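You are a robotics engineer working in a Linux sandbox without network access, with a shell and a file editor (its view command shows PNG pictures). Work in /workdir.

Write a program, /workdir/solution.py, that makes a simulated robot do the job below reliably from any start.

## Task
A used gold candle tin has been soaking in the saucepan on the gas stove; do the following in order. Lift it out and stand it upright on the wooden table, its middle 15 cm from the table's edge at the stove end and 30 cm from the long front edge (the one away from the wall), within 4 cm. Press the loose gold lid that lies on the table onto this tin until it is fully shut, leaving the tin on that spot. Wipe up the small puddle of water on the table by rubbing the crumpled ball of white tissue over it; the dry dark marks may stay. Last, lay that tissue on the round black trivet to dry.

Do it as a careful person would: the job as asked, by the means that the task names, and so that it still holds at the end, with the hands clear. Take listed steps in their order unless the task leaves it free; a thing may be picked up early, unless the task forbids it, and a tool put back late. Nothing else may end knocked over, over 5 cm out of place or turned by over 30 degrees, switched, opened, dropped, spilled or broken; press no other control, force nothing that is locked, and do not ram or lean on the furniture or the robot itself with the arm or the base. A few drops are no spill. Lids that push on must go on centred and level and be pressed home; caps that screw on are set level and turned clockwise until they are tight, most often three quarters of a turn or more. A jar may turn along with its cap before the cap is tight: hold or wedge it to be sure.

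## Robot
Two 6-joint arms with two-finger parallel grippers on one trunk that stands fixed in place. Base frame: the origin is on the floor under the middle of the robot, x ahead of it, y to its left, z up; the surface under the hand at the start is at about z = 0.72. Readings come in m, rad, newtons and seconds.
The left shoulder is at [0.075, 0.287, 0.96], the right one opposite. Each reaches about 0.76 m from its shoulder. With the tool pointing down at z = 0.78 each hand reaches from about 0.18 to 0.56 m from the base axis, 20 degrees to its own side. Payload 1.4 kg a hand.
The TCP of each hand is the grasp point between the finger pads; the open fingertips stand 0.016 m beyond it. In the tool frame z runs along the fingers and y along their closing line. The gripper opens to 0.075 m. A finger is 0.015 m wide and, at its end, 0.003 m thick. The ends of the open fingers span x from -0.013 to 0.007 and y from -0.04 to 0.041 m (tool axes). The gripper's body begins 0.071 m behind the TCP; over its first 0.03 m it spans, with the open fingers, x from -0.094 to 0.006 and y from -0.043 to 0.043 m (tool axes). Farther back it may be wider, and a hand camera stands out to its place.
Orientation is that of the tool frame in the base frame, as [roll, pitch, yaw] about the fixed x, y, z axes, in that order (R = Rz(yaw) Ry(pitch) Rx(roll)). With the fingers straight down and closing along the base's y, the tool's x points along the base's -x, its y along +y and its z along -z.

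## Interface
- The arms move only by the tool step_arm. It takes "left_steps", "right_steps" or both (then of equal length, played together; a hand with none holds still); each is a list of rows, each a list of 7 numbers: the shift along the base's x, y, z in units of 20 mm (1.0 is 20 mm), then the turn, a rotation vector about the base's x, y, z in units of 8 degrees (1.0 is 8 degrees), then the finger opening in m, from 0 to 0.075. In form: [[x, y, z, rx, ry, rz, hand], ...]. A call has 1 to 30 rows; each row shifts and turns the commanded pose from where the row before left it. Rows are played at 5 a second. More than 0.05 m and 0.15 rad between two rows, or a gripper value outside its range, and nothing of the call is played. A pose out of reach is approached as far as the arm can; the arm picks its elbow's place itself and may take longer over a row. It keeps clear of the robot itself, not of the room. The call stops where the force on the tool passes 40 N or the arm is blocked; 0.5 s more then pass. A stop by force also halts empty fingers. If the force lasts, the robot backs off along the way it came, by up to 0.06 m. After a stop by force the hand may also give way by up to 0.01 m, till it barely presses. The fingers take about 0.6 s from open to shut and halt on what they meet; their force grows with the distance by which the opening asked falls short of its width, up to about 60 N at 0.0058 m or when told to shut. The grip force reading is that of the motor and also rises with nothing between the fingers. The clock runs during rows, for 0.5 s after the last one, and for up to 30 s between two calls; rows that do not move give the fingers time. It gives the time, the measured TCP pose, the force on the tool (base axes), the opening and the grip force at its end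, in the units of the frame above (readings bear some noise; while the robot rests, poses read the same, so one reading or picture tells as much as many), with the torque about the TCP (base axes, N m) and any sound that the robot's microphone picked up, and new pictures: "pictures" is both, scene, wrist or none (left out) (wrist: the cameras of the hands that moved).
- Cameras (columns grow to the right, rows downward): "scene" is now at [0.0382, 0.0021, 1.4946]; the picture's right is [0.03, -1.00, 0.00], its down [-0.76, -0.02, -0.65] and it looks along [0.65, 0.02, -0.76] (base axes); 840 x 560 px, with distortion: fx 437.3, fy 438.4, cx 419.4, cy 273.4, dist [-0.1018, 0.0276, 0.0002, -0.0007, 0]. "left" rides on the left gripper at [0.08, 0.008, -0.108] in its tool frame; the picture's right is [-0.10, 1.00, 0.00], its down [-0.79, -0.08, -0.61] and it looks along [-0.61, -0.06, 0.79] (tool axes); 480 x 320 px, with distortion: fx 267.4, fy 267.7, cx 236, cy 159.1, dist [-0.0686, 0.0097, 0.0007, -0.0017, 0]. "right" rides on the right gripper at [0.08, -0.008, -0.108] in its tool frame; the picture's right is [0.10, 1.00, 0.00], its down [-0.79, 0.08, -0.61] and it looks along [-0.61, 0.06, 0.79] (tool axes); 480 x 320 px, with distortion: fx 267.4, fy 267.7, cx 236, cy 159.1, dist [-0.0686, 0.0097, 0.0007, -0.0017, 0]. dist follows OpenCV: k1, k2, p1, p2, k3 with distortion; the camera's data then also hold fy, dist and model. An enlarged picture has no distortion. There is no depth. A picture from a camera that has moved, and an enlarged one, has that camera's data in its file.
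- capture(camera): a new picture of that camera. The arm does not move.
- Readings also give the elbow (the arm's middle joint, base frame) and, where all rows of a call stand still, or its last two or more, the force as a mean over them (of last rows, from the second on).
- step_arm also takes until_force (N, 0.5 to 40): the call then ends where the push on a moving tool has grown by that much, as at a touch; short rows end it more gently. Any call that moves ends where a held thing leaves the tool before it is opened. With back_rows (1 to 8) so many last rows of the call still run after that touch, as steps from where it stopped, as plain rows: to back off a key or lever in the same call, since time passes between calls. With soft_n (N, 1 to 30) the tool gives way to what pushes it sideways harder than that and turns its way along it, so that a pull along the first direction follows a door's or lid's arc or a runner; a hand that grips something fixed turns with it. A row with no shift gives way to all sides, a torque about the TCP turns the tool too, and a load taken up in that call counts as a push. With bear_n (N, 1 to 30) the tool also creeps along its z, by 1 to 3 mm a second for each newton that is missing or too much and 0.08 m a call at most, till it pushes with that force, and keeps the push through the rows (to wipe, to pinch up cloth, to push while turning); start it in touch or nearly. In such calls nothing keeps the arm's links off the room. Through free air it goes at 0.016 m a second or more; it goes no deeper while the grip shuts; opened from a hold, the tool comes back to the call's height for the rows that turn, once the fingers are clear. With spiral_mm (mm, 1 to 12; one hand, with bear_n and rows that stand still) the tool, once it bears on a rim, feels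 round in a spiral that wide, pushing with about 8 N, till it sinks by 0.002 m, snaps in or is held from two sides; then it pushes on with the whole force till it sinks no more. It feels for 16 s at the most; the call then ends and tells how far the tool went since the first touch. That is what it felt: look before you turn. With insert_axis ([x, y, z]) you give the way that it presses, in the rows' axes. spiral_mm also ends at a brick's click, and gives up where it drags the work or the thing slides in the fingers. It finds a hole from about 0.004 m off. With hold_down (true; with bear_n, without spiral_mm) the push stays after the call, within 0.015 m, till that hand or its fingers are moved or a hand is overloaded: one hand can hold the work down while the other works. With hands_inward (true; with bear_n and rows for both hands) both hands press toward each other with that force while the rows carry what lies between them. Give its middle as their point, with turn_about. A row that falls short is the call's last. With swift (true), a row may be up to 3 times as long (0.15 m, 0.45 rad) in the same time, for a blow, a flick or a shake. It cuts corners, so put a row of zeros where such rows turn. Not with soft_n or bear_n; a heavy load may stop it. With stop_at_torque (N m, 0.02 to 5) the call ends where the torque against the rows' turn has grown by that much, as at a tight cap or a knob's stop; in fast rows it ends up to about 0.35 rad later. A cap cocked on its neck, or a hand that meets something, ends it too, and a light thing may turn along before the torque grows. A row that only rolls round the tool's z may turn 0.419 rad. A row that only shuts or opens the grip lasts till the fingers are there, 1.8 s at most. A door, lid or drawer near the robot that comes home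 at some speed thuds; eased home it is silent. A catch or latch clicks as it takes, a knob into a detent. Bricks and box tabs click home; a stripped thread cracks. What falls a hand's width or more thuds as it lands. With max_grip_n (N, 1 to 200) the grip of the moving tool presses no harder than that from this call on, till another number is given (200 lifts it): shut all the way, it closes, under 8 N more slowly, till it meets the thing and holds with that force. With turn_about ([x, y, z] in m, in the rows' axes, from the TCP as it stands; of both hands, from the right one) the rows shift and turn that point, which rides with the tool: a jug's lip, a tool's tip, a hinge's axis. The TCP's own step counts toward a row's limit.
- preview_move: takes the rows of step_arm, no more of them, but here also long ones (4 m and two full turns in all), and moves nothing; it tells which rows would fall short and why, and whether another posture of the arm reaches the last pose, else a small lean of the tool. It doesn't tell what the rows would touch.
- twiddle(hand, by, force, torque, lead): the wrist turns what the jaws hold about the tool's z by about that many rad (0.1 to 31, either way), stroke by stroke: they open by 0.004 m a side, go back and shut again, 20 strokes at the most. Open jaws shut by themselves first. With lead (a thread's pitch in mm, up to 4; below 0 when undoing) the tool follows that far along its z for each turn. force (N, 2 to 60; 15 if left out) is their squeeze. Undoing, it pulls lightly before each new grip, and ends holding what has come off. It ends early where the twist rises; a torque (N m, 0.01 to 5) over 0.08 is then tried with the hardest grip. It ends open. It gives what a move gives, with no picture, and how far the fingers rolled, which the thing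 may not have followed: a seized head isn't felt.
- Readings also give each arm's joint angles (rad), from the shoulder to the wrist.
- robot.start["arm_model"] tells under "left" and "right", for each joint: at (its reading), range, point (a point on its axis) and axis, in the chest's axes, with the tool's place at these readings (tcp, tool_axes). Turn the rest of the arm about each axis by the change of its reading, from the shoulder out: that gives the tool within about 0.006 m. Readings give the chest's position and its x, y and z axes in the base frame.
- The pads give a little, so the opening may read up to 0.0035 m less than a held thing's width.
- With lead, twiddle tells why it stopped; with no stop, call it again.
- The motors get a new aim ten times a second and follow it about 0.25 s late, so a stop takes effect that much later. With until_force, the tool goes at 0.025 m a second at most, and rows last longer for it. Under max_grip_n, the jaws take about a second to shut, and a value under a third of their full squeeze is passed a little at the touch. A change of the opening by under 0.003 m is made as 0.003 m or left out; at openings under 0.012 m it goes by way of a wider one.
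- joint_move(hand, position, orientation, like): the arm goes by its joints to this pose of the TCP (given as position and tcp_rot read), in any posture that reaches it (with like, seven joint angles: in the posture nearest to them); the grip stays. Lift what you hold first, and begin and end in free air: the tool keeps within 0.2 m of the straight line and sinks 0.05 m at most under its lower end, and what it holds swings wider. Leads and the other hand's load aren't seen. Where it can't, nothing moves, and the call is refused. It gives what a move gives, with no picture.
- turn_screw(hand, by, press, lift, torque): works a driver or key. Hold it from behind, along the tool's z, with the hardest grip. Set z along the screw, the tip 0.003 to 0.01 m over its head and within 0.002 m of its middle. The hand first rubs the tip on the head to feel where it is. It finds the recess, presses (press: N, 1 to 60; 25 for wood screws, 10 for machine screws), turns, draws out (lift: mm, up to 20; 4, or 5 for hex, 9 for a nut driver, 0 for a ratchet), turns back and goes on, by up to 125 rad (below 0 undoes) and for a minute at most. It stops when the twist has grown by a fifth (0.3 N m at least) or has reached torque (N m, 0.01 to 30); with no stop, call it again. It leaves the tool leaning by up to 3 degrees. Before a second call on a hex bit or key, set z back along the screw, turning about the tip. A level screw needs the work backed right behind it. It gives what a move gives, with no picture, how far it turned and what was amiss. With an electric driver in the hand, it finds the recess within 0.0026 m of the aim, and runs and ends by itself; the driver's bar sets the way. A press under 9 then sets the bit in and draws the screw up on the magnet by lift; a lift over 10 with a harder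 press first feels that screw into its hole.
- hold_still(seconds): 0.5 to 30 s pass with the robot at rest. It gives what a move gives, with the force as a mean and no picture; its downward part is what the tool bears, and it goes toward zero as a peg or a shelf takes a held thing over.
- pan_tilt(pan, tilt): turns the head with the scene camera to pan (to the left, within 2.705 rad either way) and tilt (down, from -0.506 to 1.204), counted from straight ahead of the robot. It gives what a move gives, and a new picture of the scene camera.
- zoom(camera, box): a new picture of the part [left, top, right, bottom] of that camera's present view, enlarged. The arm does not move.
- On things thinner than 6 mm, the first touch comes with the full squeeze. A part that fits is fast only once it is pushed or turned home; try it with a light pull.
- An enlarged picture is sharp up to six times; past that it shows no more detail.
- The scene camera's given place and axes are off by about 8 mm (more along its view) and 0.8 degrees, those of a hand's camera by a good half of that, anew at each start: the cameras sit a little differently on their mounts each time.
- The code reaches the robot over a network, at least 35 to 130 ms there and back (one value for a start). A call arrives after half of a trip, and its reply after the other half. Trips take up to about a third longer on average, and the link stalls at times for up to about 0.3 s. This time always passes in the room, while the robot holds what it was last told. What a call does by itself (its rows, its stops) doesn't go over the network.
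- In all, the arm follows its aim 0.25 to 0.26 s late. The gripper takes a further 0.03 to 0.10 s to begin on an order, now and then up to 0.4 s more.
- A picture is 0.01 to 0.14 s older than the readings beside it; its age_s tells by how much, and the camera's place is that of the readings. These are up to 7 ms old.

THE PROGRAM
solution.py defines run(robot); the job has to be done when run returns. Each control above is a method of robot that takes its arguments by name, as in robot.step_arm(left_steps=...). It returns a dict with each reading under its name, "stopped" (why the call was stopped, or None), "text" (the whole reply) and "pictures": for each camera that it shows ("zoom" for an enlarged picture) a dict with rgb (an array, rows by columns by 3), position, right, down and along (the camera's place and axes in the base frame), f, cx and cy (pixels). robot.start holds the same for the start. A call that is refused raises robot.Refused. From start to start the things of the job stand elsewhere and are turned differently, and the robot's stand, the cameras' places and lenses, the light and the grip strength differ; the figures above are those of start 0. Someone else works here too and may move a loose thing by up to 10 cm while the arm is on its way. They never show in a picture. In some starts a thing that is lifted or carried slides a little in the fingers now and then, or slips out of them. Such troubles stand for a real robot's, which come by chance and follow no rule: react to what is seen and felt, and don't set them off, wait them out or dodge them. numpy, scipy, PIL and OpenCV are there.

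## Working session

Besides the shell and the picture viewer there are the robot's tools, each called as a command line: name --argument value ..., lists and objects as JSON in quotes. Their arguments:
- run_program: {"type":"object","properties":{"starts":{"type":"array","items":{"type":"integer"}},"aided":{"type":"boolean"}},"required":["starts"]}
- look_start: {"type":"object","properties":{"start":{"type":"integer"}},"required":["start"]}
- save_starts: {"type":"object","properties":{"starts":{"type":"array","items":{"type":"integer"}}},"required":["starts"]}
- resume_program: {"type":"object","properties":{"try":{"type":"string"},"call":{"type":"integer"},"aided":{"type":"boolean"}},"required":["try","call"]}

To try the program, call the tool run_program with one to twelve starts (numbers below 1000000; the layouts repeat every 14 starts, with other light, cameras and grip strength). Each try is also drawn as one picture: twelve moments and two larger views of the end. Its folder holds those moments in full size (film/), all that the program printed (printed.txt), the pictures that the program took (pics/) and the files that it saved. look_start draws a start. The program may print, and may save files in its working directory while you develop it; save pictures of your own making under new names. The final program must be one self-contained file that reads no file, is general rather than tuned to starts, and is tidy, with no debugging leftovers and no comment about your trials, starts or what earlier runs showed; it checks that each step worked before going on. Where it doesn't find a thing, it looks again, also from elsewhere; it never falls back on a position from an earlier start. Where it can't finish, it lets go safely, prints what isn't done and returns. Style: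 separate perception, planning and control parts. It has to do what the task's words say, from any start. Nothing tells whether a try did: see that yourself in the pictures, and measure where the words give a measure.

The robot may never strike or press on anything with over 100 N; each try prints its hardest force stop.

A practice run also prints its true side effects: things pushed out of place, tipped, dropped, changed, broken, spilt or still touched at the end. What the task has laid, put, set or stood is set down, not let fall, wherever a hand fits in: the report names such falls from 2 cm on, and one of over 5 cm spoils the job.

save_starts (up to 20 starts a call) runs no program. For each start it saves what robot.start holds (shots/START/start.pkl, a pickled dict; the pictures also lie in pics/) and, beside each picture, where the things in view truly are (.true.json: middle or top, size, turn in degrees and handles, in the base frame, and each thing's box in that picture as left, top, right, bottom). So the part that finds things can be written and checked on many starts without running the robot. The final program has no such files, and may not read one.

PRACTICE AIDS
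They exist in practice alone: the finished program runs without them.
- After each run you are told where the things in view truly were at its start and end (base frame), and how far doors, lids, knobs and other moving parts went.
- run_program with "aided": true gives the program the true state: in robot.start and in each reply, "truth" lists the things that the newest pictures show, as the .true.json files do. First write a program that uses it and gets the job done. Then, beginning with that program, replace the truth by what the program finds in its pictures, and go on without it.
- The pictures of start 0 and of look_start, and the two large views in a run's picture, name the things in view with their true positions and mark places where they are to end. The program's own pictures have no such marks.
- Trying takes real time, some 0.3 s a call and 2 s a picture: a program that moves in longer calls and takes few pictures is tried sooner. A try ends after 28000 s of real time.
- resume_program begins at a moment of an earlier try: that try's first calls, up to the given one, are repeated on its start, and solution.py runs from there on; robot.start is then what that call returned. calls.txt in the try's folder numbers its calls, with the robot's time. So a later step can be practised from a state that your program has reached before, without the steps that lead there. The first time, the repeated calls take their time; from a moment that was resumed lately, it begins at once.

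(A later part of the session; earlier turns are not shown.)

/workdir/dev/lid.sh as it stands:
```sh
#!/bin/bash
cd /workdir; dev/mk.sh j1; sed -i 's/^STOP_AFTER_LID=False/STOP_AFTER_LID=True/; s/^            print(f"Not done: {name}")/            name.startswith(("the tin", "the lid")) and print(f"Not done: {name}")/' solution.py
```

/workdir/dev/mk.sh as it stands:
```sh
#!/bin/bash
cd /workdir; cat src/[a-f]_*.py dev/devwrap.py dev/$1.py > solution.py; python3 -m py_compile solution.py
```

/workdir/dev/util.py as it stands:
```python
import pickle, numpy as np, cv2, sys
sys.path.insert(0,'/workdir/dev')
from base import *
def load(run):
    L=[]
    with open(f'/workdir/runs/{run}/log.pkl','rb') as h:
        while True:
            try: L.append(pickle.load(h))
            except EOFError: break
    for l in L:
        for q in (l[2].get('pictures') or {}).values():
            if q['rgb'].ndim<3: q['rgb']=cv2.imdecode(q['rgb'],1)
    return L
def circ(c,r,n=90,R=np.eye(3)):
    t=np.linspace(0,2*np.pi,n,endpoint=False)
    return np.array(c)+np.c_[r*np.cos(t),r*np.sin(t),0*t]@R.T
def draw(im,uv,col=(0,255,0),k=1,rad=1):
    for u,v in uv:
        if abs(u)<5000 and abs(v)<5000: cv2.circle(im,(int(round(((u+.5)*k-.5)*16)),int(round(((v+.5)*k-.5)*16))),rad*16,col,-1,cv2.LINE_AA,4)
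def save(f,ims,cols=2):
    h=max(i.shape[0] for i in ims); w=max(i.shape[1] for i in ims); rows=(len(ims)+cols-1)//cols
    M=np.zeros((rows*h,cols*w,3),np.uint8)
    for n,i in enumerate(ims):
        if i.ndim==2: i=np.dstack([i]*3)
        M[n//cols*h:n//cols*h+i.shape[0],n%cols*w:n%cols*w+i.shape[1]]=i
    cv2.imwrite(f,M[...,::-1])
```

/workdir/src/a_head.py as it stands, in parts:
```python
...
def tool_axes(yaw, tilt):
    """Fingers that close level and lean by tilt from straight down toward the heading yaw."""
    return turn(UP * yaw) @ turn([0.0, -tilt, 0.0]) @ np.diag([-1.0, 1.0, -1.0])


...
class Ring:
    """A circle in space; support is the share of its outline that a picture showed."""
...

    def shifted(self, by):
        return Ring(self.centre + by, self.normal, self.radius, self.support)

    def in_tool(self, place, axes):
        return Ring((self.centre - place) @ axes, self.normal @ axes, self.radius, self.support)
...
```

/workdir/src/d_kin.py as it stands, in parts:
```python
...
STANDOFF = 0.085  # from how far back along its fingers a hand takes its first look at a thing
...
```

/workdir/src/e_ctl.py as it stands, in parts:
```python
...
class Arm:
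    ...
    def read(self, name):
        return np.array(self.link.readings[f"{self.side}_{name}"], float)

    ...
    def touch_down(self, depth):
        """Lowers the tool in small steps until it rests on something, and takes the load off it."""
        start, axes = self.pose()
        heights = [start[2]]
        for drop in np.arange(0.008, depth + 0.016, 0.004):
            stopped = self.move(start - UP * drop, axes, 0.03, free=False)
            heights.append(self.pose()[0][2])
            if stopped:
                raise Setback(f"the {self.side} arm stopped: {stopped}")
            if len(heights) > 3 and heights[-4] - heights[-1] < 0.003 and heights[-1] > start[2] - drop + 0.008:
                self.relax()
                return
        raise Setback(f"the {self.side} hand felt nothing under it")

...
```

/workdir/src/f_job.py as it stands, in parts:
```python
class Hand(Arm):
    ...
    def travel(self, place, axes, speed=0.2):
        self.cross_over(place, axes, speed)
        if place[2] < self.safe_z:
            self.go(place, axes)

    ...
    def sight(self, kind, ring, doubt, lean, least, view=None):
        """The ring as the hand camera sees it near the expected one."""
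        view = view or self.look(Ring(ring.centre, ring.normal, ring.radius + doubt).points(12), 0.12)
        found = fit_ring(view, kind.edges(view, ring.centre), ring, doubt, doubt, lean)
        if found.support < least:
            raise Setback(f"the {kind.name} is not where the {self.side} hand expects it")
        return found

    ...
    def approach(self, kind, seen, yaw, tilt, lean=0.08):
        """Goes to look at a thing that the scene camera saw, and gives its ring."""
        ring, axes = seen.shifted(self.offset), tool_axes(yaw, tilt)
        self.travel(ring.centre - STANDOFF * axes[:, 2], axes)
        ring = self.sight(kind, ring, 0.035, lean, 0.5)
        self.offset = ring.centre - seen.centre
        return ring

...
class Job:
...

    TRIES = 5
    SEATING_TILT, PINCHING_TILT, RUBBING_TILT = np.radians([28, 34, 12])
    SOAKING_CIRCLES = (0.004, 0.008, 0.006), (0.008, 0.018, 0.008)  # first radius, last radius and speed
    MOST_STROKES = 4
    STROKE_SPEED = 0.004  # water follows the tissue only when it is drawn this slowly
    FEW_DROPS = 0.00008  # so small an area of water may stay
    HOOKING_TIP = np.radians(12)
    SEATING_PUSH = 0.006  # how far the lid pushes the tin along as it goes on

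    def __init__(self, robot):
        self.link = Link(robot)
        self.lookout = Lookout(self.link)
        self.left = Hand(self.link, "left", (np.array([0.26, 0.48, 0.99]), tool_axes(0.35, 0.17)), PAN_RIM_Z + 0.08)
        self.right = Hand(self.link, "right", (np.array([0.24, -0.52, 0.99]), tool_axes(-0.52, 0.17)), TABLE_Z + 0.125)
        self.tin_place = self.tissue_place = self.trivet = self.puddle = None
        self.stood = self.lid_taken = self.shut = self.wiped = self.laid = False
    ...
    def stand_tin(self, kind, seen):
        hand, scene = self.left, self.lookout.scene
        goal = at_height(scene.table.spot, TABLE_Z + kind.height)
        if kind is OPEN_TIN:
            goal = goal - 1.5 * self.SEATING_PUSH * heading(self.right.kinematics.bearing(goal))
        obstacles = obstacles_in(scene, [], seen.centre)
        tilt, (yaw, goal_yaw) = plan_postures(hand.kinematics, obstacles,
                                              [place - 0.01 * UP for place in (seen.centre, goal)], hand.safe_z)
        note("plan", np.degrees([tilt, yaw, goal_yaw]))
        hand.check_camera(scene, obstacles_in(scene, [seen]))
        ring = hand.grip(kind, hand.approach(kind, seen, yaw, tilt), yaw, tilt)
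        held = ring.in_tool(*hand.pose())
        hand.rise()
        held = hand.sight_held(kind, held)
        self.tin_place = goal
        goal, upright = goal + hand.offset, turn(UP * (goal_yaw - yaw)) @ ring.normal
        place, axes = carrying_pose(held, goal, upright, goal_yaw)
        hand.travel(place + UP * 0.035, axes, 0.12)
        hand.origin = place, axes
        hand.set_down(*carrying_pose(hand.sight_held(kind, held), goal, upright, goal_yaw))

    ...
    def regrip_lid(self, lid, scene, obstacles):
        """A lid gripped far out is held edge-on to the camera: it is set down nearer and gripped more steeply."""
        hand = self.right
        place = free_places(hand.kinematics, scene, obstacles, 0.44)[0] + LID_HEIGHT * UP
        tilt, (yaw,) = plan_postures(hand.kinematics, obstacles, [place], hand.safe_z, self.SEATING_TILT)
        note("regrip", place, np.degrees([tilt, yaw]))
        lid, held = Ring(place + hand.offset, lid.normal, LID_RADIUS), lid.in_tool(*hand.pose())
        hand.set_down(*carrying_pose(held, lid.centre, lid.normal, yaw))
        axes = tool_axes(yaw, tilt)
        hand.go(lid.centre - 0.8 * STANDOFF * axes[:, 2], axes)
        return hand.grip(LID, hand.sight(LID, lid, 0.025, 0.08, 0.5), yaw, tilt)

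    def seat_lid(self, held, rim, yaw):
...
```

```bash
cd /workdir; cut -c1-150 runs/040_start48/notes.txt | sed 's/  */ /g' | head -28; cd dev; python3 - <<'E'
from util import *
L=load('040_start48')
for n in list(range(24,46))+list(range(72,92)):
    r=L[n][2]; s='left' if n<50 else 'right'
    if L[n][0]=='step_arm': print(n,r.get(s+'_position'),r.get(s+'_ft_force'),r.get(s+'_finger_gap'))
E
```

```text
4 t=6 tin tin [0.3906 0.2302 0.802 ] 0.94 spot [ 0.4599 -0.087 0.72 ] off 0.3247
4 t=6 plan [ 28. -6.9135 -44.9432]
7 t=14 calib left True [-1.8 -1.9 8.8]
11 t=19 sight tin [0.4214 0.2328 0.8063] [-2.4 5.4] sup 0.97 moved [30.7 2.5 4.3] tool [-31.1 5.5 93.5]
13 t=22 sight tin [0.4207 0.2334 0.8056] [-2.6 5.5] sup 0.88 moved [-0.7 0.7 -0.7] tool [14.9 0.4 34.7]
15 t=23 sight tin [0.4196 0.234 0.8054] [-2.4 5.5] sup 0.88 moved [-1.1 0.6 -0.2] tool [10.2 0.7 22.2]
19 t=30 sight tin [0.4169 0.2339 0.9204] [-2.6 5.4] sup 0.77 moved [-1.1 -0.8 0.3] tool [-5.7 -0. -8.8]
22 t=36 sight tin [ 0.4826 -0.0884 0.8121] [1.6 5.9] sup 0.7 moved [ 0.1 -0.1 -0. ] tool [-5.8 -0.1 -8.8]
36 t=56 tin tin [ 0.4947 -0.0806 0.774 ] 0.95 spot [ 0.4599 -0.087 0.72 ] off 0.0354
36 t=56 plan [ 30. -41.2 -44.9432]
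39 t=64 sight tin [ 0.4912 -0.0996 0.7818] [0.4 7.1] sup 0.95 moved [-34.3 -21.6 3.5] tool [ 8.5 -39. 77.2]
41 t=66 sight tin [ 0.4859 -0.0977 0.7808] [1. 7.] sup 0.81 moved [-5.2 1.9 -1.1] tool [21.9 -2.8 32.3]
43 t=68 sight tin [ 0.4854 -0.0969 0.7804] [1.1 6.9] sup 0.84 moved [-0.5 0.8 -0.4] tool [13.3 0.7 23.4]
47 t=75 sight tin [ 0.485 -0.0942 0.9209] [0.5 6.9] sup 0.65 moved [-1.3 2.1 0.1] tool [-6.3 -0.2 -9.7]
50 t=78 sight tin [ 0.45 -0.1098 0.8184] [1.6 6.7] sup 0.75 moved [-0.1 0.1 0. ] tool [-6.1 -0.2 -9.8]
65 t=100 tin tin [ 0.4593 -0.1012 0.774 ] 0.94 spot [ 0.4599 -0.087 0.72 ] off 0.0142
67 t=101 plan [36. 56.6404] [ 0.5831 -0.0376 0.732 ]
70 t=108 calib right True [ 6.6 -2.1 -6.4]
74 t=113 sight lid [ 0.5792 -0.0401 0.7188] [2.8 1.2] sup 0.9 moved [ -3.9 -2.5 -13.2] tool [ 8.6 2.1 92.6]
76 t=116 sight lid [ 0.5818 -0.0404 0.7217] [2.7 1.3] sup 0.89 moved [ 2.6 -0.3 2.9] tool [14.1 -2.6 36.4]
78 t=117 sight lid [ 0.5832 -0.0404 0.7223] [2.6 1.1] sup 0.84 moved [1.5 0. 0.6] tool [10. 0.8 23.5]
80 t=121 regrip [ 0.3311 -0.13 0.732 ] [28. 32.0856]
96 t=143 sight lid [ 0.3325 -0.1278 0.7179] [2.8 2.1] sup 0.84 moved [ 5.3 4.7 -0.9] tool [-6. 2.6 72.4]
98 t=145 sight lid [ 0.3324 -0.1283 0.7215] [3. 2.1] sup 0.81 moved [-0.1 -0.4 3.7] tool [10.2 0.1 33.4]
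100 t=146 sight lid [ 0.3335 -0.1285 0.7216] [2.9 2.1] sup 0.81 moved [ 1.1 -0.3 0.1] tool [ 6.1 -0.3 24.9]
104 t=152 sight lid [ 0.3346 -0.1265 0.7511] [2.9 2.2] sup 0.61 moved [0.3 1.4 0.4] tool [-1.1 0.8 10.5]
109 t=158 seat 0.042 rim [ 0.4554 -0.1115 0.7636] [2.1 1.1] 0.7 held [-0.0003 0. 0.0092] [-26.9 1. ] 0.47
111 t=160 seat 0.022 rim [ 0.4559 -0.1108 0.7644] [2.1 1.2] 0.45 held [-0.0009 0. 0.0102] [-26.9 0.6] 0.52
24 [0.4816, -0.0886, 0.7823] [1.2, -0.4, 1.3] 0.0664
25 [0.4828, -0.0903, 0.7788] [-0.2, 0.8, 1.3] 0.0664
26 [0.481, -0.0861, 0.7705] [-9.7, 8.2, 1.0] 0.0664
27 [0.4826, -0.0902, 0.7704] [-5.9, 5.0, 0.8] 0.0664
28 [0.4849, -0.0908, 0.7696] [3.4, -2.6, 3.4] 0.0661
29 [0.484, -0.0924, 0.7693] [2.5, -1.2, 3.5] 0.0664
30 [0.485, -0.0931, 0.7715] [7.2, -4.2, -1.1] 0.0664
31 [0.4854, -0.093, 0.7713] [-1.8, 2.1, -0.5] 0.075
32 [0.4868, -0.0937, 0.8149] [3.7, -2.6, -1.9] 0.075
33 [0.4883, -0.095, 0.914] [-9.1, 7.0, -1.3] 0.075
34 [0.2597, 0.4792, 0.9905] [5.2, 3.9, 2.8] 0.075
37 [0.494, -0.0511, 0.909] [-6.8, 5.4, -2.1] 0.075
38 [0.4936, -0.0498, 0.853] [-6.0, 4.7, 0.6] 0.075
40 [0.4902, -0.0927, 0.8193] [-0.3, -0.1, 1.6] 0.075
42 [0.4852, -0.0939, 0.8071] [0.2, 0.8, 1.3] 0.075
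44 [0.483, -0.095, 0.7682] [-9.2, 8.7, 2.3] 0.075
45 [0.4835, -0.0956, 0.769] [-5.9, 6.1, 2.1] 0.0666
72 [0.5602, -0.0789, 0.848] [4.5, 1.4, 0.9] 0.075
73 [0.5551, -0.0806, 0.799] [1.9, 0.6, 2.3] 0.075
75 [0.5759, -0.0465, 0.7599] [-8.4, -3.9, 1.6] 0.075
77 [0.582, -0.045, 0.7474] [-5.7, -2.1, 1.5] 0.075
79 [0.5796, -0.0466, 0.7308] [1.0, 0.1, 2.5] 0.075
80 [0.5798, -0.046, 0.7306] [-2.6, -1.2, 2.1] 0.0687
81 [0.5773, -0.0478, 0.8401] [7.3, 1.9, -2.9] 0.0687
82 [0.3231, -0.1339, 0.8485] [4.2, 0.3, 0.4] 0.0687
83 [0.3188, -0.1371, 0.7469] [-0.6, 0.4, 2.6] 0.0687
84 [0.3185, -0.1373, 0.7381] [-0.4, -0.3, 2.1] 0.0687
85 [0.3179, -0.1372, 0.7351] [-0.6, -0.4, 4.9] 0.0687
86 [0.3193, -0.1378, 0.7318] [-0.7, 0.2, 2.7] 0.0687
87 [0.3209, -0.1362, 0.7308] [-4.3, -2.5, 7.1] 0.0687
88 [0.3233, -0.1357, 0.7295] [-6.1, -1.7, 15.8] 0.0687
89 [0.3273, -0.1325, 0.7284] [-6.1, -1.5, 15.0] 0.0689
90 [0.3282, -0.1317, 0.7277] [-6.8, -4.5, 18.6] 0.0687
91 [0.3295, -0.1315, 0.7273] [-10.5, -5.2, 25.6] 0.0687
```

```bash
cd /workdir; python3 - <<'E'
import glob,re,numpy as np
n=0
for f in sorted(glob.glob('runs/0[234]*/notes.txt')):
    for l in open(f):
        m=re.search(r'sight (tin|lid) .*moved \[(.*?)\] tool \[(.*?)\]',l)
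        if m:
            mv,t=(np.array(x.split(),float) for x in m.groups()[1:])
            if t[2]<14:
                n+=1
                if np.linalg.norm(mv)>3.2: print(f[5:16],re.sub(' +',' ',l.strip()))
print(n)
E
python3 - <<'E'
p='/workdir/src/f_job.py'; s=open(p).read()
s=s.replace('''        ring, axes = seen.shifted(self.offset), tool_axes(yaw, tilt)
        self.travel(ring.centre - STANDOFF * axes[:, 2], axes)
        ring = self.sight(kind, ring, 0.035, lean, 0.5)
''','''        axes = tool_axes(yaw, tilt)
        self.travel(seen.centre - STANDOFF * axes[:, 2], axes)
        ring = self.sight(kind, seen, 0.035, lean, 0.5)
''')
s=s.replace("SEATING_PUSH = 0.006","SEATING_PUSH = 0.007").replace("goal - 1.5 * self.SEATING_PUSH","goal - self.SEATING_PUSH")
open(p,'w').write(s)
p='/workdir/src/a_head.py'; s=open(p).read()
s=s.replace('''    def shifted(self, by):
        return Ring(self.centre + by, self.normal, self.radius, self.support)

''','')
open(p,'w').write(s)
p='/workdir/src/e_ctl.py'; s=open(p).read()
s=s.replace('''        heights = [start[2]]
''','''        heights, unloaded = [start[2]], self.read("ft_force")[2]
''')
s=s.replace('''            if len(heights) > 3 and heights[-4] - heights[-1] < 0.003 and heights[-1] > start[2] - drop + 0.008:
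''','''            lag = heights[-1] - (start[2] - drop)
            stalled = len(heights) > 3 and heights[-4] - heights[-1] < 0.003 and lag > 0.008
            if stalled or (self.read("ft_force")[2] - unloaded > 12 and lag > 0.005):
''')
open(p,'w').write(s)
E
grep -n "\.shifted" src/*
```

```text
024_start31 77 t=122 sight lid [ 0.375 -0.1588 0.7678] [-5.1 1.2] sup 0.55 moved [ 3. 3. -0.3] tool [ 0.2 0.3 10.5]
028_start36 19 t=33 sight tin [0.3927 0.2346 0.9198] [2.8 0.8] sup 0.67 moved [3.3 0.2 0.2] tool [-10.2 -0.2 -7.7]
039_start44 19 t=29 sight tin [0.3908 0.2378 0.9199] [ 3.2 -2.6] sup 0.77 moved [ 3.2 -0.8 -0. ] tool [-10.9 -0.3 -6.7]
039_start44 127 t=147 sight lid [ 0.4536 -0.0776 0.8108] [-0.7 -2.6] sup 0.29 moved [-4.7 -1.6 1.4] tool [-0.9 0.9 10. ]
039_start45 139 t=175 sight lid [ 0.5186 -0.1152 0.7939] [0.4 4. ] sup 0.5 moved [9. 4.4 0.8] tool [-1.3 0.6 9.8]
039_start45 170 t=205 sight lid [ 0.5253 -0.1095 0.7956] [-5.2 2. ] sup 0.41 moved [ 4.9 5.2 -0.6] tool [-5.7 3. 13.8]
039_start45 210 t=260 sight tin [ 0.5157 -0.1241 0.909 ] [ 4.4 -9.1] sup 0.25 moved [-2.2 -1. -6.9] tool [-3.7 -3.1 -2.7]
039_start45 235 t=300 sight tin [ 0.5432 -0.1401 0.9087] [ 4.8 -5.8] sup 0.61 moved [12.8 -8.4 -4.2] tool [-13.8 2. 9.6]
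039_start45 238 t=304 sight tin [ 0.4727 -0.1256 0.807 ] [ 0.9 -1.5] sup 0.67 moved [-10.5 7.5 0.4] tool [-6.4 -0.2 -0.8]
040_start50 28 t=46 sight tin [0.4145 0.215 0.9185] [3.9 1.3] sup 0.72 moved [ 1.3 -3.2 -0.1] tool [-10. -0. -6.2]
040_start50 31 t=52 sight tin [ 0.4373 -0.1002 0.7977] [1.8 3.4] sup 0.78 moved [-1.4 1.2 -4.1] tool [-6.4 -0. -3.4]
149
```

```bash
cd /workdir; dev/lid.sh
```

```text
(no output)
```

run_program --starts '[53,54,55,56,57,58,59,60,61,62,63,64]' --aided true

```text
start 53: the program ran to its end; ended at 165 s after 114 calls; force stops 0; side effects: none; picture: runs/041_start53/film.png
truly, at the start (base frame, m): used tin middle [0.389, 0.233, 0.775], turned -45.0 degrees; table middle top [0.601, -0.177, 0.72], turned -45.0 degrees; crumpled tissue middle [0.658, -0.157, 0.729], its own corners [[0.613, -0.15, 0.726], [0.663, -0.19, 0.72], [0.699, -0.158, 0.72], [0.656, -0.124, 0.721]], 61% lying open; saucepan middle [0.431, 0.176, 0.785], turned -57.0 degrees; gas knob middle [0.272, 0.213, 0.644], turned to -0.0 degrees (shut 0.0, open -120.0); tin lid middle [0.58, -0.042, 0.726], turned -45.0 degrees; trivet middle [0.574, -0.348, 0.729], turned 13.0 degrees
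truly, at the end (base frame, m): used tin middle [0.449, -0.097, 0.747], turned -87.0 degrees; table middle top [0.601, -0.177, 0.72], turned -45.0 degrees; crumpled tissue middle [0.658, -0.157, 0.729], its own corners [[0.613, -0.15, 0.726], [0.663, -0.19, 0.72], [0.699, -0.158, 0.72], [0.656, -0.124, 0.721]], 61% lying open; trivet top [0.574, -0.348, 0.738], turned 13.0 degrees; saucepan middle [0.431, 0.176, 0.785], turned -57.0 degrees; gas knob middle [0.272, 0.213, 0.644], turned to -0.0 degrees (shut 0.0, open -120.0); trivet middle [0.574, -0.348, 0.729], turned 13.0 degrees
truly, parts that move: gas knob turns from 0 (shut) to -120 (open) degrees: -0 at the start, -0 to -0 on the way, -0 at the end
108 heard: snap
114 end 0 snap

start 54: the program ran to its end; ended at 109 s after 162 calls; force stops 0; side effects: used tin is still touched; picture: runs/041_start54/film.png
truly, at the start (base frame, m): used tin middle [0.424, 0.269, 0.775], turned -45.0 degrees; table middle top [0.636, -0.141, 0.72], turned -45.0 degrees; crumpled tissue middle [0.694, -0.121, 0.729], its own corners [[0.648, -0.114, 0.726], [0.698, -0.155, 0.72], [0.734, -0.123, 0.72], [0.691, -0.088, 0.721]], 61% lying open; trivet top [0.536, -0.387, 0.738], turned -152.0 degrees; saucepan middle [0.467, 0.212, 0.785], turned -57.0 degrees; gas knob middle [0.308, 0.248, 0.644], turned to -0.0 degrees (shut 0.0, open -120.0); tin lid middle [0.615, -0.007, 0.726], turned -45.0 degrees; trivet middle [0.536, -0.387, 0.729], turned -152.0 degrees
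truly, at the end (base frame, m): used tin middle [0.254, 0.483, 0.949], turned -41.0 degrees; table middle top [0.636, -0.141, 0.72], turned -45.0 degrees; crumpled tissue middle [0.694, -0.121, 0.729], its own corners [[0.648, -0.114, 0.726], [0.698, -0.155, 0.72], [0.734, -0.123, 0.72], [0.691, -0.088, 0.721]], 61% lying open; trivet top [0.536, -0.387, 0.738], turned -152.0 degrees; saucepan middle [0.467, 0.212, 0.785], turned -57.0 degrees; trivet middle [0.536, -0.387, 0.729], turned -152.0 degrees; gas knob middle [0.308, 0.248, 0.644], turned to -0.0 degrees (shut 0.0, open -120.0)
truly, parts that move: gas knob turns from 0 (shut) to -120 (open) degrees: -0 at the start, -0 to -0 on the way, -0 at the end
18 STOPPED stopped in row 9 (left hand): the held thing left the tool; the commanded pose is now the measured one
Setback: the left arm stopped: stopped in row 9 (left hand): the held thing left the tool; the commanded pose is now the measured one
Setback: the tin is nowhere to be seen
Setback: the tin is nowhere to be seen
Setback: the tin is nowhere to be seen
Setback: the tin is nowhere to be seen
Setback: the tin is nowhere to be seen
Setback: the tin is nowhere to be seen
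Not done: the tin stands on its spot
Not done: the lid is shut
162 end 0

start 55: the program ran to its end; ended at 268 s after 188 calls; force stops 0; side effects: none; picture: runs/041_start55/film.png
truly, at the start (base frame, m): used tin middle [0.389, 0.233, 0.775], turned -45.0 degrees; table middle top [0.601, -0.177, 0.72], turned -45.0 degrees; crumpled tissue middle [0.658, -0.157, 0.729], its own corners [[0.613, -0.15, 0.726], [0.663, -0.19, 0.72], [0.699, -0.158, 0.72], [0.656, -0.124, 0.721]], 61% lying open; trivet top [0.522, -0.368, 0.738], turned 44.0 degrees; saucepan middle [0.431, 0.176, 0.785], turned -57.0 degrees; gas knob middle [0.272, 0.213, 0.644], turned to -0.0 degrees (shut 0.0, open -120.0); tin lid middle [0.58, -0.042, 0.726], turned -45.0 degrees; pen cap middle [0.623, 0.198, 0.724], turned -108.0 degrees; tin lid middle [0.677, 0.226, 0.769], turned -47.0 degrees; fineliner pen middle [0.66, 0.187, 0.724], turned -108.0 degrees; tin lid middle [0.701, 0.035, 0.751], turned -43.0 degrees; candle tin middle [0.677, 0.226, 0.747], turned -47.0 degrees; candle tin middle [0.704, 0.103, 0.747], turned -51.0 degrees; trivet middle [0.522, -0.368, 0.729], turned 44.0 degrees; candle tin middle [0.701, 0.035, 0.738], turned -43.0 degrees; lighter middle [0.69, -0.062, 0.726], turned -15.0 degrees
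truly, at the end (base frame, m): used tin middle [0.462, -0.102, 0.747], turned -82.0 degrees; table middle top [0.601, -0.177, 0.72], turned -45.0 degrees; crumpled tissue middle [0.658, -0.157, 0.729], its own corners [[0.613, -0.15, 0.726], [0.663, -0.19, 0.72], [0.699, -0.158, 0.72], [0.656, -0.124, 0.721]], 61% lying open; trivet top [0.522, -0.368, 0.738], turned 44.0 degrees; saucepan middle [0.431, 0.176, 0.785], turned -57.0 degrees; trivet middle [0.522, -0.368, 0.729], turned 44.0 degrees; gas knob middle [0.272, 0.213, 0.644], turned to -0.0 degrees (shut 0.0, open -120.0)
truly, parts that move: gas knob turns from 0 (shut) to -120 (open) degrees: -0 at the start, -0 to -0 on the way, -0 at the end; lighter button slides from 0 (shut) to 4 (open) mm: -0 at the start, -0 to -0 on the way, -0 at the end
Setback: the tin is not where the right hand expects it
182 heard: snap
188 end 0 snap

start 56: the program ran to its end; ended at 112 s after 184 calls; force stops 0; side effects: none; picture: runs/041_start56/film.png
truly, at the start (base frame, m): used tin middle [0.389, 0.233, 0.775], turned -45.0 degrees; table middle top [0.601, -0.177, 0.72], turned -45.0 degrees; crumpled tissue middle [0.658, -0.157, 0.729], its own corners [[0.613, -0.15, 0.726], [0.663, -0.19, 0.72], [0.699, -0.158, 0.72], [0.656, -0.124, 0.721]], 61% lying open; trivet top [0.556, -0.457, 0.738], turned -122.0 degrees; saucepan middle [0.431, 0.176, 0.785], turned -57.0 degrees; tin lid middle [0.58, -0.042, 0.726], turned -45.0 degrees; gas knob middle [0.272, 0.213, 0.644], turned to -0.0 degrees (shut 0.0, open -120.0)
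truly, at the end (base frame, m): used tin middle [0.535, 0.088, 0.747], turned -88.0 degrees; table middle top [0.601, -0.177, 0.72], turned -45.0 degrees; crumpled tissue middle [0.658, -0.157, 0.729], its own corners [[0.613, -0.15, 0.726], [0.663, -0.19, 0.72], [0.699, -0.158, 0.72], [0.656, -0.124, 0.721]], 61% lying open; trivet top [0.556, -0.457, 0.738], turned -122.0 degrees; saucepan middle [0.431, 0.176, 0.785], turned -57.0 degrees; trivet middle [0.556, -0.457, 0.729], turned -122.0 degrees; gas knob middle [0.272, 0.213, 0.644], turned to -0.0 degrees (shut 0.0, open -120.0)
truly, parts that move: gas knob turns from 0 (shut) to -120 (open) degrees: -0 at the start, -0 to -0 on the way, -0 at the end
20 STOPPED stopped in row 11 (left hand): the held thing left the tool; the commanded pose is now the measured one
Setback: the left arm stopped: stopped in row 11 (left hand): the held thing left the tool; the commanded pose is now the measured one
Setback: the tin is nowhere to be seen
Setback: the tin is nowhere to be seen
Setback: the tin is nowhere to be seen
Setback: the tin is nowhere to be seen
Setback: the tin is nowhere to be seen
Setback: the tin is nowhere to be seen
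Not done: the tin stands on its spot
Not done: the lid is shut
184 end 0

start 57: the program ran to its end; ended at 167 s after 113 calls; force stops 0; side effects: none; picture: runs/041_start57/film.png
truly, at the start (base frame, m): used tin middle [0.424, 0.269, 0.775], turned -45.0 degrees; table middle top [0.636, -0.141, 0.72], turned -45.0 degrees; crumpled tissue middle [0.694, -0.121, 0.729], its own corners [[0.648, -0.115, 0.726], [0.698, -0.155, 0.72], [0.734, -0.123, 0.72], [0.691, -0.089, 0.721]], 61% lying open; trivet top [0.574, -0.397, 0.738], turned -117.0 degrees; saucepan middle [0.467, 0.212, 0.785], turned -57.0 degrees; gas knob middle [0.308, 0.248, 0.644], turned to -0.0 degrees (shut 0.0, open -120.0); tin lid middle [0.615, -0.007, 0.726], turned -45.0 degrees
truly, at the end (base frame, m): used tin middle [0.478, -0.064, 0.747], turned -91.0 degrees; table middle top [0.636, -0.141, 0.72], turned -45.0 degrees; crumpled tissue middle [0.694, -0.121, 0.729], its own corners [[0.648, -0.115, 0.726], [0.698, -0.155, 0.72], [0.734, -0.123, 0.72], [0.691, -0.089, 0.721]], 61% lying open; trivet top [0.574, -0.397, 0.738], turned -117.0 degrees; saucepan middle [0.467, 0.212, 0.785], turned -57.0 degrees; gas knob middle [0.308, 0.248, 0.644], turned to -0.0 degrees (shut 0.0, open -120.0); trivet middle [0.574, -0.397, 0.729], turned -117.0 degrees
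truly, parts that move: gas knob turns from 0 (shut) to -120 (open) degrees: -0 at the start, -0 to -0 on the way, -0 at the end; scale power button slides from 0 (shut) to 1 (open) mm: -0 at the start, -0 to -0 on the way, -0 at the end; scale tare button slides from 0 (shut) to 1 (open) mm: -0 at the start, -0 to -0 on the way, -0 at the end; scale light button slides from 0 (shut) to 1 (open) mm: -0 at the start, -0 to -0 on the way, -0 at the end
106 heard: snap
113 end 0 snap

start 58: the program ran to its end; ended at 159 s after 107 calls; force stops 0; side effects: none; picture: runs/041_start58/film.png
truly, at the start (base frame, m): used tin middle [0.389, 0.233, 0.775], turned -45.0 degrees; table middle top [0.601, -0.177, 0.72], turned -45.0 degrees; crumpled tissue middle [0.658, -0.157, 0.729], its own corners [[0.613, -0.15, 0.726], [0.663, -0.19, 0.72], [0.699, -0.158, 0.72], [0.656, -0.124, 0.721]], 61% lying open; trivet top [0.583, -0.315, 0.738], turned 44.0 degrees; saucepan middle [0.431, 0.176, 0.785], turned -57.0 degrees; gas knob middle [0.272, 0.213, 0.644], turned to -0.0 degrees (shut 0.0, open -120.0); tin lid middle [0.58, -0.042, 0.726], turned -45.0 degrees; pen cap middle [0.623, 0.198, 0.724], turned -108.0 degrees; bottle cap middle [0.692, 0.158, 0.772], turned -37.0 degrees; tin lid middle [0.677, 0.226, 0.769], turned -47.0 degrees; fineliner pen middle [0.66, 0.187, 0.724], turned -108.0 degrees; tin lid middle [0.704, 0.103, 0.769], turned -51.0 degrees; oil bottle middle [0.692, 0.158, 0.749], turned -37.0 degrees; candle tin middle [0.677, 0.226, 0.747], turned -47.0 degrees; tin lid middle [0.701, 0.035, 0.751], turned -43.0 degrees; bottle cap middle [0.716, 0.165, 0.772], turned 75.0 degrees
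truly, at the end (base frame, m): used tin middle [0.442, -0.098, 0.747], turned -82.0 degrees; table middle top [0.601, -0.177, 0.72], turned -45.0 degrees; crumpled tissue middle [0.658, -0.157, 0.729], its own corners [[0.613, -0.15, 0.726], [0.663, -0.19, 0.72], [0.699, -0.158, 0.72], [0.656, -0.124, 0.721]], 61% lying open; trivet top [0.583, -0.315, 0.738], turned 44.0 degrees; saucepan middle [0.431, 0.176, 0.785], turned -57.0 degrees; gas knob middle [0.272, 0.213, 0.644], turned to -0.0 degrees (shut 0.0, open -120.0)
truly, parts that move: gas knob turns from 0 (shut) to -120 (open) degrees: -0 at the start, -0 to -0 on the way, -0 at the end
100 heard: snap
107 end 0 snap

start 59: the program ran to its end; ended at 166 s after 115 calls; force stops 0; side effects: none; picture: runs/041_start59/film.png
truly, at the start (base frame, m): used tin middle [0.424, 0.198, 0.775], turned -45.0 degrees; table middle top [0.636, -0.212, 0.72], turned -45.0 degrees; crumpled tissue middle [0.694, -0.192, 0.729], its own corners [[0.648, -0.185, 0.726], [0.698, -0.226, 0.72], [0.734, -0.194, 0.72], [0.691, -0.159, 0.721]], 61% lying open; saucepan middle [0.467, 0.141, 0.785], turned -57.0 degrees; tin lid middle [0.615, -0.078, 0.726], turned -45.0 degrees; trivet middle [0.607, -0.387, 0.729], turned 22.0 degrees; gas knob middle [0.308, 0.178, 0.644], turned to -0.0 degrees (shut 0.0, open -120.0)
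truly, at the end (base frame, m): used tin middle [0.491, -0.125, 0.747], turned -80.0 degrees; table middle top [0.636, -0.212, 0.72], turned -45.0 degrees; crumpled tissue middle [0.694, -0.192, 0.729], its own corners [[0.648, -0.185, 0.726], [0.698, -0.226, 0.72], [0.734, -0.194, 0.72], [0.691, -0.159, 0.721]], 61% lying open; trivet top [0.607, -0.387, 0.738], turned 22.0 degrees; saucepan middle [0.467, 0.141, 0.785], turned -57.0 degrees
truly, parts that move: gas knob turns from 0 (shut) to -120 (open) degrees: -0 at the start, -0 to -0 on the way, -0 at the end; lighter button slides from 0 (shut) to 4 (open) mm: -0 at the start, -0 to -0 on the way, -0 at the end
109 heard: snap
115 end 0 snap

start 60: the program ran to its end; ended at 138 s after 93 calls; force stops 0; side effects: none; picture: runs/041_start60/film.png
truly, at the start (base frame, m): used tin middle [0.389, 0.233, 0.775], turned -45.0 degrees; table middle top [0.601, -0.177, 0.72], turned -45.0 degrees; crumpled tissue middle [0.658, -0.157, 0.729], its own corners [[0.613, -0.15, 0.726], [0.663, -0.19, 0.72], [0.699, -0.158, 0.72], [0.656, -0.124, 0.721]], 61% lying open; trivet top [0.6, -0.442, 0.738], turned -18.0 degrees; saucepan middle [0.431, 0.176, 0.785], turned -57.0 degrees; gas knob middle [0.272, 0.213, 0.644], turned to -0.0 degrees (shut 0.0, open -120.0); tin lid middle [0.58, -0.042, 0.726], turned -45.0 degrees; pen cap middle [0.623, 0.198, 0.724], turned -108.0 degrees; trivet middle [0.6, -0.442, 0.729], turned -18.0 degrees; tin lid middle [0.677, 0.226, 0.769], turned -47.0 degrees; bottle cap middle [0.692, 0.158, 0.772], turned -37.0 degrees
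truly, at the end (base frame, m): used tin middle [0.467, -0.082, 0.747], turned -84.0 degrees; table middle top [0.601, -0.177, 0.72], turned -45.0 degrees; crumpled tissue middle [0.658, -0.157, 0.729], its own corners [[0.613, -0.15, 0.726], [0.663, -0.19, 0.72], [0.699, -0.158, 0.72], [0.656, -0.124, 0.721]], 61% lying open; trivet top [0.6, -0.442, 0.738], turned -18.0 degrees; saucepan middle [0.431, 0.176, 0.785], turned -57.0 degrees; gas knob middle [0.272, 0.213, 0.644], turned to -0.0 degrees (shut 0.0, open -120.0)
truly, parts that move: gas knob turns from 0 (shut) to -120 (open) degrees: -0 at the start, -0 to -0 on the way, -0 at the end; lighter button slides from 0 (shut) to 4 (open) mm: -0 at the start, -0 to -0 on the way, -0 at the end
86 heard: snap
93 end 0 snap

start 61: the program ran to its end; ended at 214 s after 142 calls; force stops 0; side effects: none; picture: runs/041_start61/film.png
truly, at the start (base frame, m): used tin middle [0.389, 0.233, 0.775], turned -45.0 degrees; table middle top [0.601, -0.177, 0.72], turned -45.0 degrees; crumpled tissue middle [0.658, -0.157, 0.729], its own corners [[0.613, -0.15, 0.726], [0.663, -0.19, 0.72], [0.699, -0.158, 0.72], [0.656, -0.124, 0.721]], 61% lying open; trivet top [0.552, -0.356, 0.738], turned 71.0 degrees; saucepan middle [0.431, 0.176, 0.785], turned -57.0 degrees; gas knob middle [0.272, 0.213, 0.644], turned to -0.0 degrees (shut 0.0, open -120.0); pen cap middle [0.623, 0.198, 0.724], turned -108.0 degrees; tin lid middle [0.677, 0.226, 0.769], turned -47.0 degrees; tin lid middle [0.58, -0.042, 0.726], turned -45.0 degrees; bottle cap middle [0.692, 0.158, 0.772], turned -37.0 degrees; fineliner pen middle [0.66, 0.187, 0.724], turned -108.0 degrees; candle tin middle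 [0.677, 0.226, 0.747], turned -47.0 degrees; oil bottle middle [0.692, 0.158, 0.749], turned -37.0 degrees; tin lid middle [0.704, 0.103, 0.769], turned -51.0 degrees; bottle cap middle [0.716, 0.165, 0.772], turned 75.0 degrees; bottle cap middle [0.712, 0.326, 0.907], turned -45.0 degrees
truly, at the end (base frame, m): used tin middle [0.455, -0.104, 0.747], turned -89.0 degrees; table middle top [0.601, -0.177, 0.72], turned -45.0 degrees; crumpled tissue middle [0.658, -0.157, 0.729], its own corners [[0.613, -0.15, 0.726], [0.663, -0.19, 0.72], [0.699, -0.158, 0.72], [0.656, -0.124, 0.721]], 61% lying open; trivet top [0.552, -0.356, 0.738], turned 71.0 degrees; saucepan middle [0.431, 0.176, 0.785], turned -57.0 degrees; gas knob middle [0.272, 0.213, 0.644], turned to -0.0 degrees (shut 0.0, open -120.0); trivet middle [0.552, -0.356, 0.729], turned 71.0 degrees
truly, parts that move: gas knob turns from 0 (shut) to -120 (open) degrees: -0 at the start, -0 to -0 on the way, -0 at the end; lighter button slides from 0 (shut) to 4 (open) mm: -0 at the start, -0 to -0 on the way, -0 at the end
135 heard: snap
142 end 0 snap

start 62: the program ran to its end; ended at 168 s after 114 calls; force stops 0; side effects: none; picture: runs/041_start62/film.png
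truly, at the start (base frame, m): used tin middle [0.389, 0.233, 0.775], turned -45.0 degrees; table middle top [0.601, -0.177, 0.72], turned -45.0 degrees; crumpled tissue middle [0.658, -0.157, 0.729], its own corners [[0.613, -0.15, 0.726], [0.663, -0.19, 0.72], [0.699, -0.158, 0.72], [0.656, -0.124, 0.721]], 61% lying open; trivet top [0.527, -0.438, 0.738], turned -136.0 degrees; saucepan middle [0.431, 0.176, 0.785], turned -57.0 degrees; tin lid middle [0.58, -0.042, 0.726], turned -45.0 degrees; trivet middle [0.527, -0.438, 0.729], turned -136.0 degrees; gas knob middle [0.272, 0.213, 0.644], turned to -0.0 degrees (shut 0.0, open -120.0)
truly, at the end (base frame, m): used tin middle [0.467, -0.101, 0.747], turned -84.0 degrees; table middle top [0.601, -0.177, 0.72], turned -45.0 degrees; crumpled tissue middle [0.658, -0.157, 0.729], its own corners [[0.613, -0.15, 0.726], [0.663, -0.19, 0.72], [0.699, -0.158, 0.72], [0.656, -0.124, 0.721]], 61% lying open; trivet top [0.527, -0.438, 0.738], turned -136.0 degrees; saucepan middle [0.431, 0.176, 0.785], turned -57.0 degrees; trivet middle [0.527, -0.438, 0.729], turned -136.0 degrees; gas knob middle [0.272, 0.213, 0.644], turned to -0.0 degrees (shut 0.0, open -120.0)
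truly, parts that move: gas knob turns from 0 (shut) to -120 (open) degrees: -0 at the start, -0 to -0 on the way, -0 at the end; lighter button slides from 0 (shut) to 4 (open) mm: -0 at the start, -0 to -0 on the way, -0 at the end
107 heard: snap
114 end 0 snap

start 63: the program ran to its end; ended at 159 s after 111 calls; force stops 0; side effects: none; picture: runs/041_start63/film.png
truly, at the start (base frame, m): used tin middle [0.389, 0.234, 0.775], turned -45.0 degrees; table middle top [0.601, -0.177, 0.72], turned -45.0 degrees; crumpled tissue middle [0.658, -0.156, 0.729], its own corners [[0.613, -0.15, 0.726], [0.663, -0.19, 0.72], [0.699, -0.158, 0.72], [0.656, -0.124, 0.721]], 61% lying open; trivet top [0.545, -0.445, 0.738], turned -167.0 degrees; saucepan middle [0.431, 0.176, 0.785], turned -57.0 degrees; tin lid middle [0.58, -0.042, 0.726], turned -45.0 degrees; bottle cap middle [0.712, 0.326, 0.907], turned -45.0 degrees; gas knob middle [0.272, 0.213, 0.644], turned to -0.0 degrees (shut 0.0, open -120.0); brown bottle middle [0.712, 0.326, 0.816], turned -45.0 degrees
truly, at the end (base frame, m): used tin middle [0.453, -0.09, 0.747], turned -87.0 degrees; table middle top [0.601, -0.177, 0.72], turned -45.0 degrees; crumpled tissue middle [0.658, -0.156, 0.729], its own corners [[0.613, -0.15, 0.726], [0.663, -0.19, 0.72], [0.699, -0.158, 0.72], [0.656, -0.124, 0.721]], 61% lying open; trivet top [0.545, -0.445, 0.738], turned -167.0 degrees; saucepan middle [0.431, 0.176, 0.785], turned -57.0 degrees; trivet middle [0.545, -0.445, 0.729], turned -167.0 degrees; gas knob middle [0.272, 0.213, 0.644], turned to -0.0 degrees (shut 0.0, open -120.0)
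truly, parts that move: gas knob turns from 0 (shut) to -120 (open) degrees: -0 at the start, -0 to -0 on the way, -0 at the end; lighter button slides from 0 (shut) to 4 (open) mm: -0 at the start, -0 to -0 on the way, -0 at the end
105 heard: snap
111 end 0 snap

start 64: the program ran to its end; ended at 212 s after 139 calls; force stops 0; side effects: none; picture: runs/041_start64/film.png
truly, at the start (base frame, m): used tin middle [0.389, 0.233, 0.775], turned -45.0 degrees; table middle top [0.601, -0.177, 0.72], turned -45.0 degrees; crumpled tissue middle [0.658, -0.157, 0.729], its own corners [[0.613, -0.15, 0.726], [0.663, -0.19, 0.72], [0.699, -0.158, 0.72], [0.656, -0.124, 0.721]], 61% lying open; trivet top [0.564, -0.346, 0.738], turned -20.0 degrees; saucepan middle [0.431, 0.176, 0.785], turned -57.0 degrees; gas knob middle [0.272, 0.213, 0.644], turned to -0.0 degrees (shut 0.0, open -120.0); tin lid middle [0.58, -0.042, 0.726], turned -45.0 degrees; pen cap middle [0.623, 0.198, 0.724], turned -108.0 degrees; bottle cap middle [0.692, 0.158, 0.772], turned -37.0 degrees; trivet middle [0.564, -0.346, 0.729], turned -20.0 degrees; tin lid middle [0.677, 0.226, 0.769], turned -47.0 degrees; tin lid middle [0.704, 0.103, 0.769], turned -51.0 degrees; fineliner pen middle [0.66, 0.187, 0.724], turned -108.0 degrees; oil bottle middle [0.692, 0.158, 0.749], turned -37.0 degrees; tin lid middle [0.701, 0.035, 0.751], turned -43.0 degrees; candle tin middle [0.677, 0.226, 0.747], turned -47.0 degrees
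truly, at the end (base frame, m): used tin middle [0.439, -0.1, 0.747], turned -79.0 degrees; table middle top [0.601, -0.177, 0.72], turned -45.0 degrees; crumpled tissue middle [0.658, -0.157, 0.729], its own corners [[0.613, -0.15, 0.726], [0.663, -0.19, 0.72], [0.699, -0.158, 0.72], [0.656, -0.124, 0.721]], 61% lying open; trivet top [0.564, -0.346, 0.738], turned -20.0 degrees; saucepan middle [0.431, 0.176, 0.785], turned -57.0 degrees; gas knob middle [0.272, 0.213, 0.644], turned to -0.0 degrees (shut 0.0, open -120.0); trivet middle [0.564, -0.346, 0.729], turned -20.0 degrees
truly, parts that move: gas knob turns from 0 (shut) to -120 (open) degrees: -0 at the start, -0 to -0 on the way, -0 at the end; lighter button slides from 0 (shut) to 4 (open) mm: -0 at the start, -0 to -0 on the way, -0 at the end
132 heard: snap
139 end 0 snap
```

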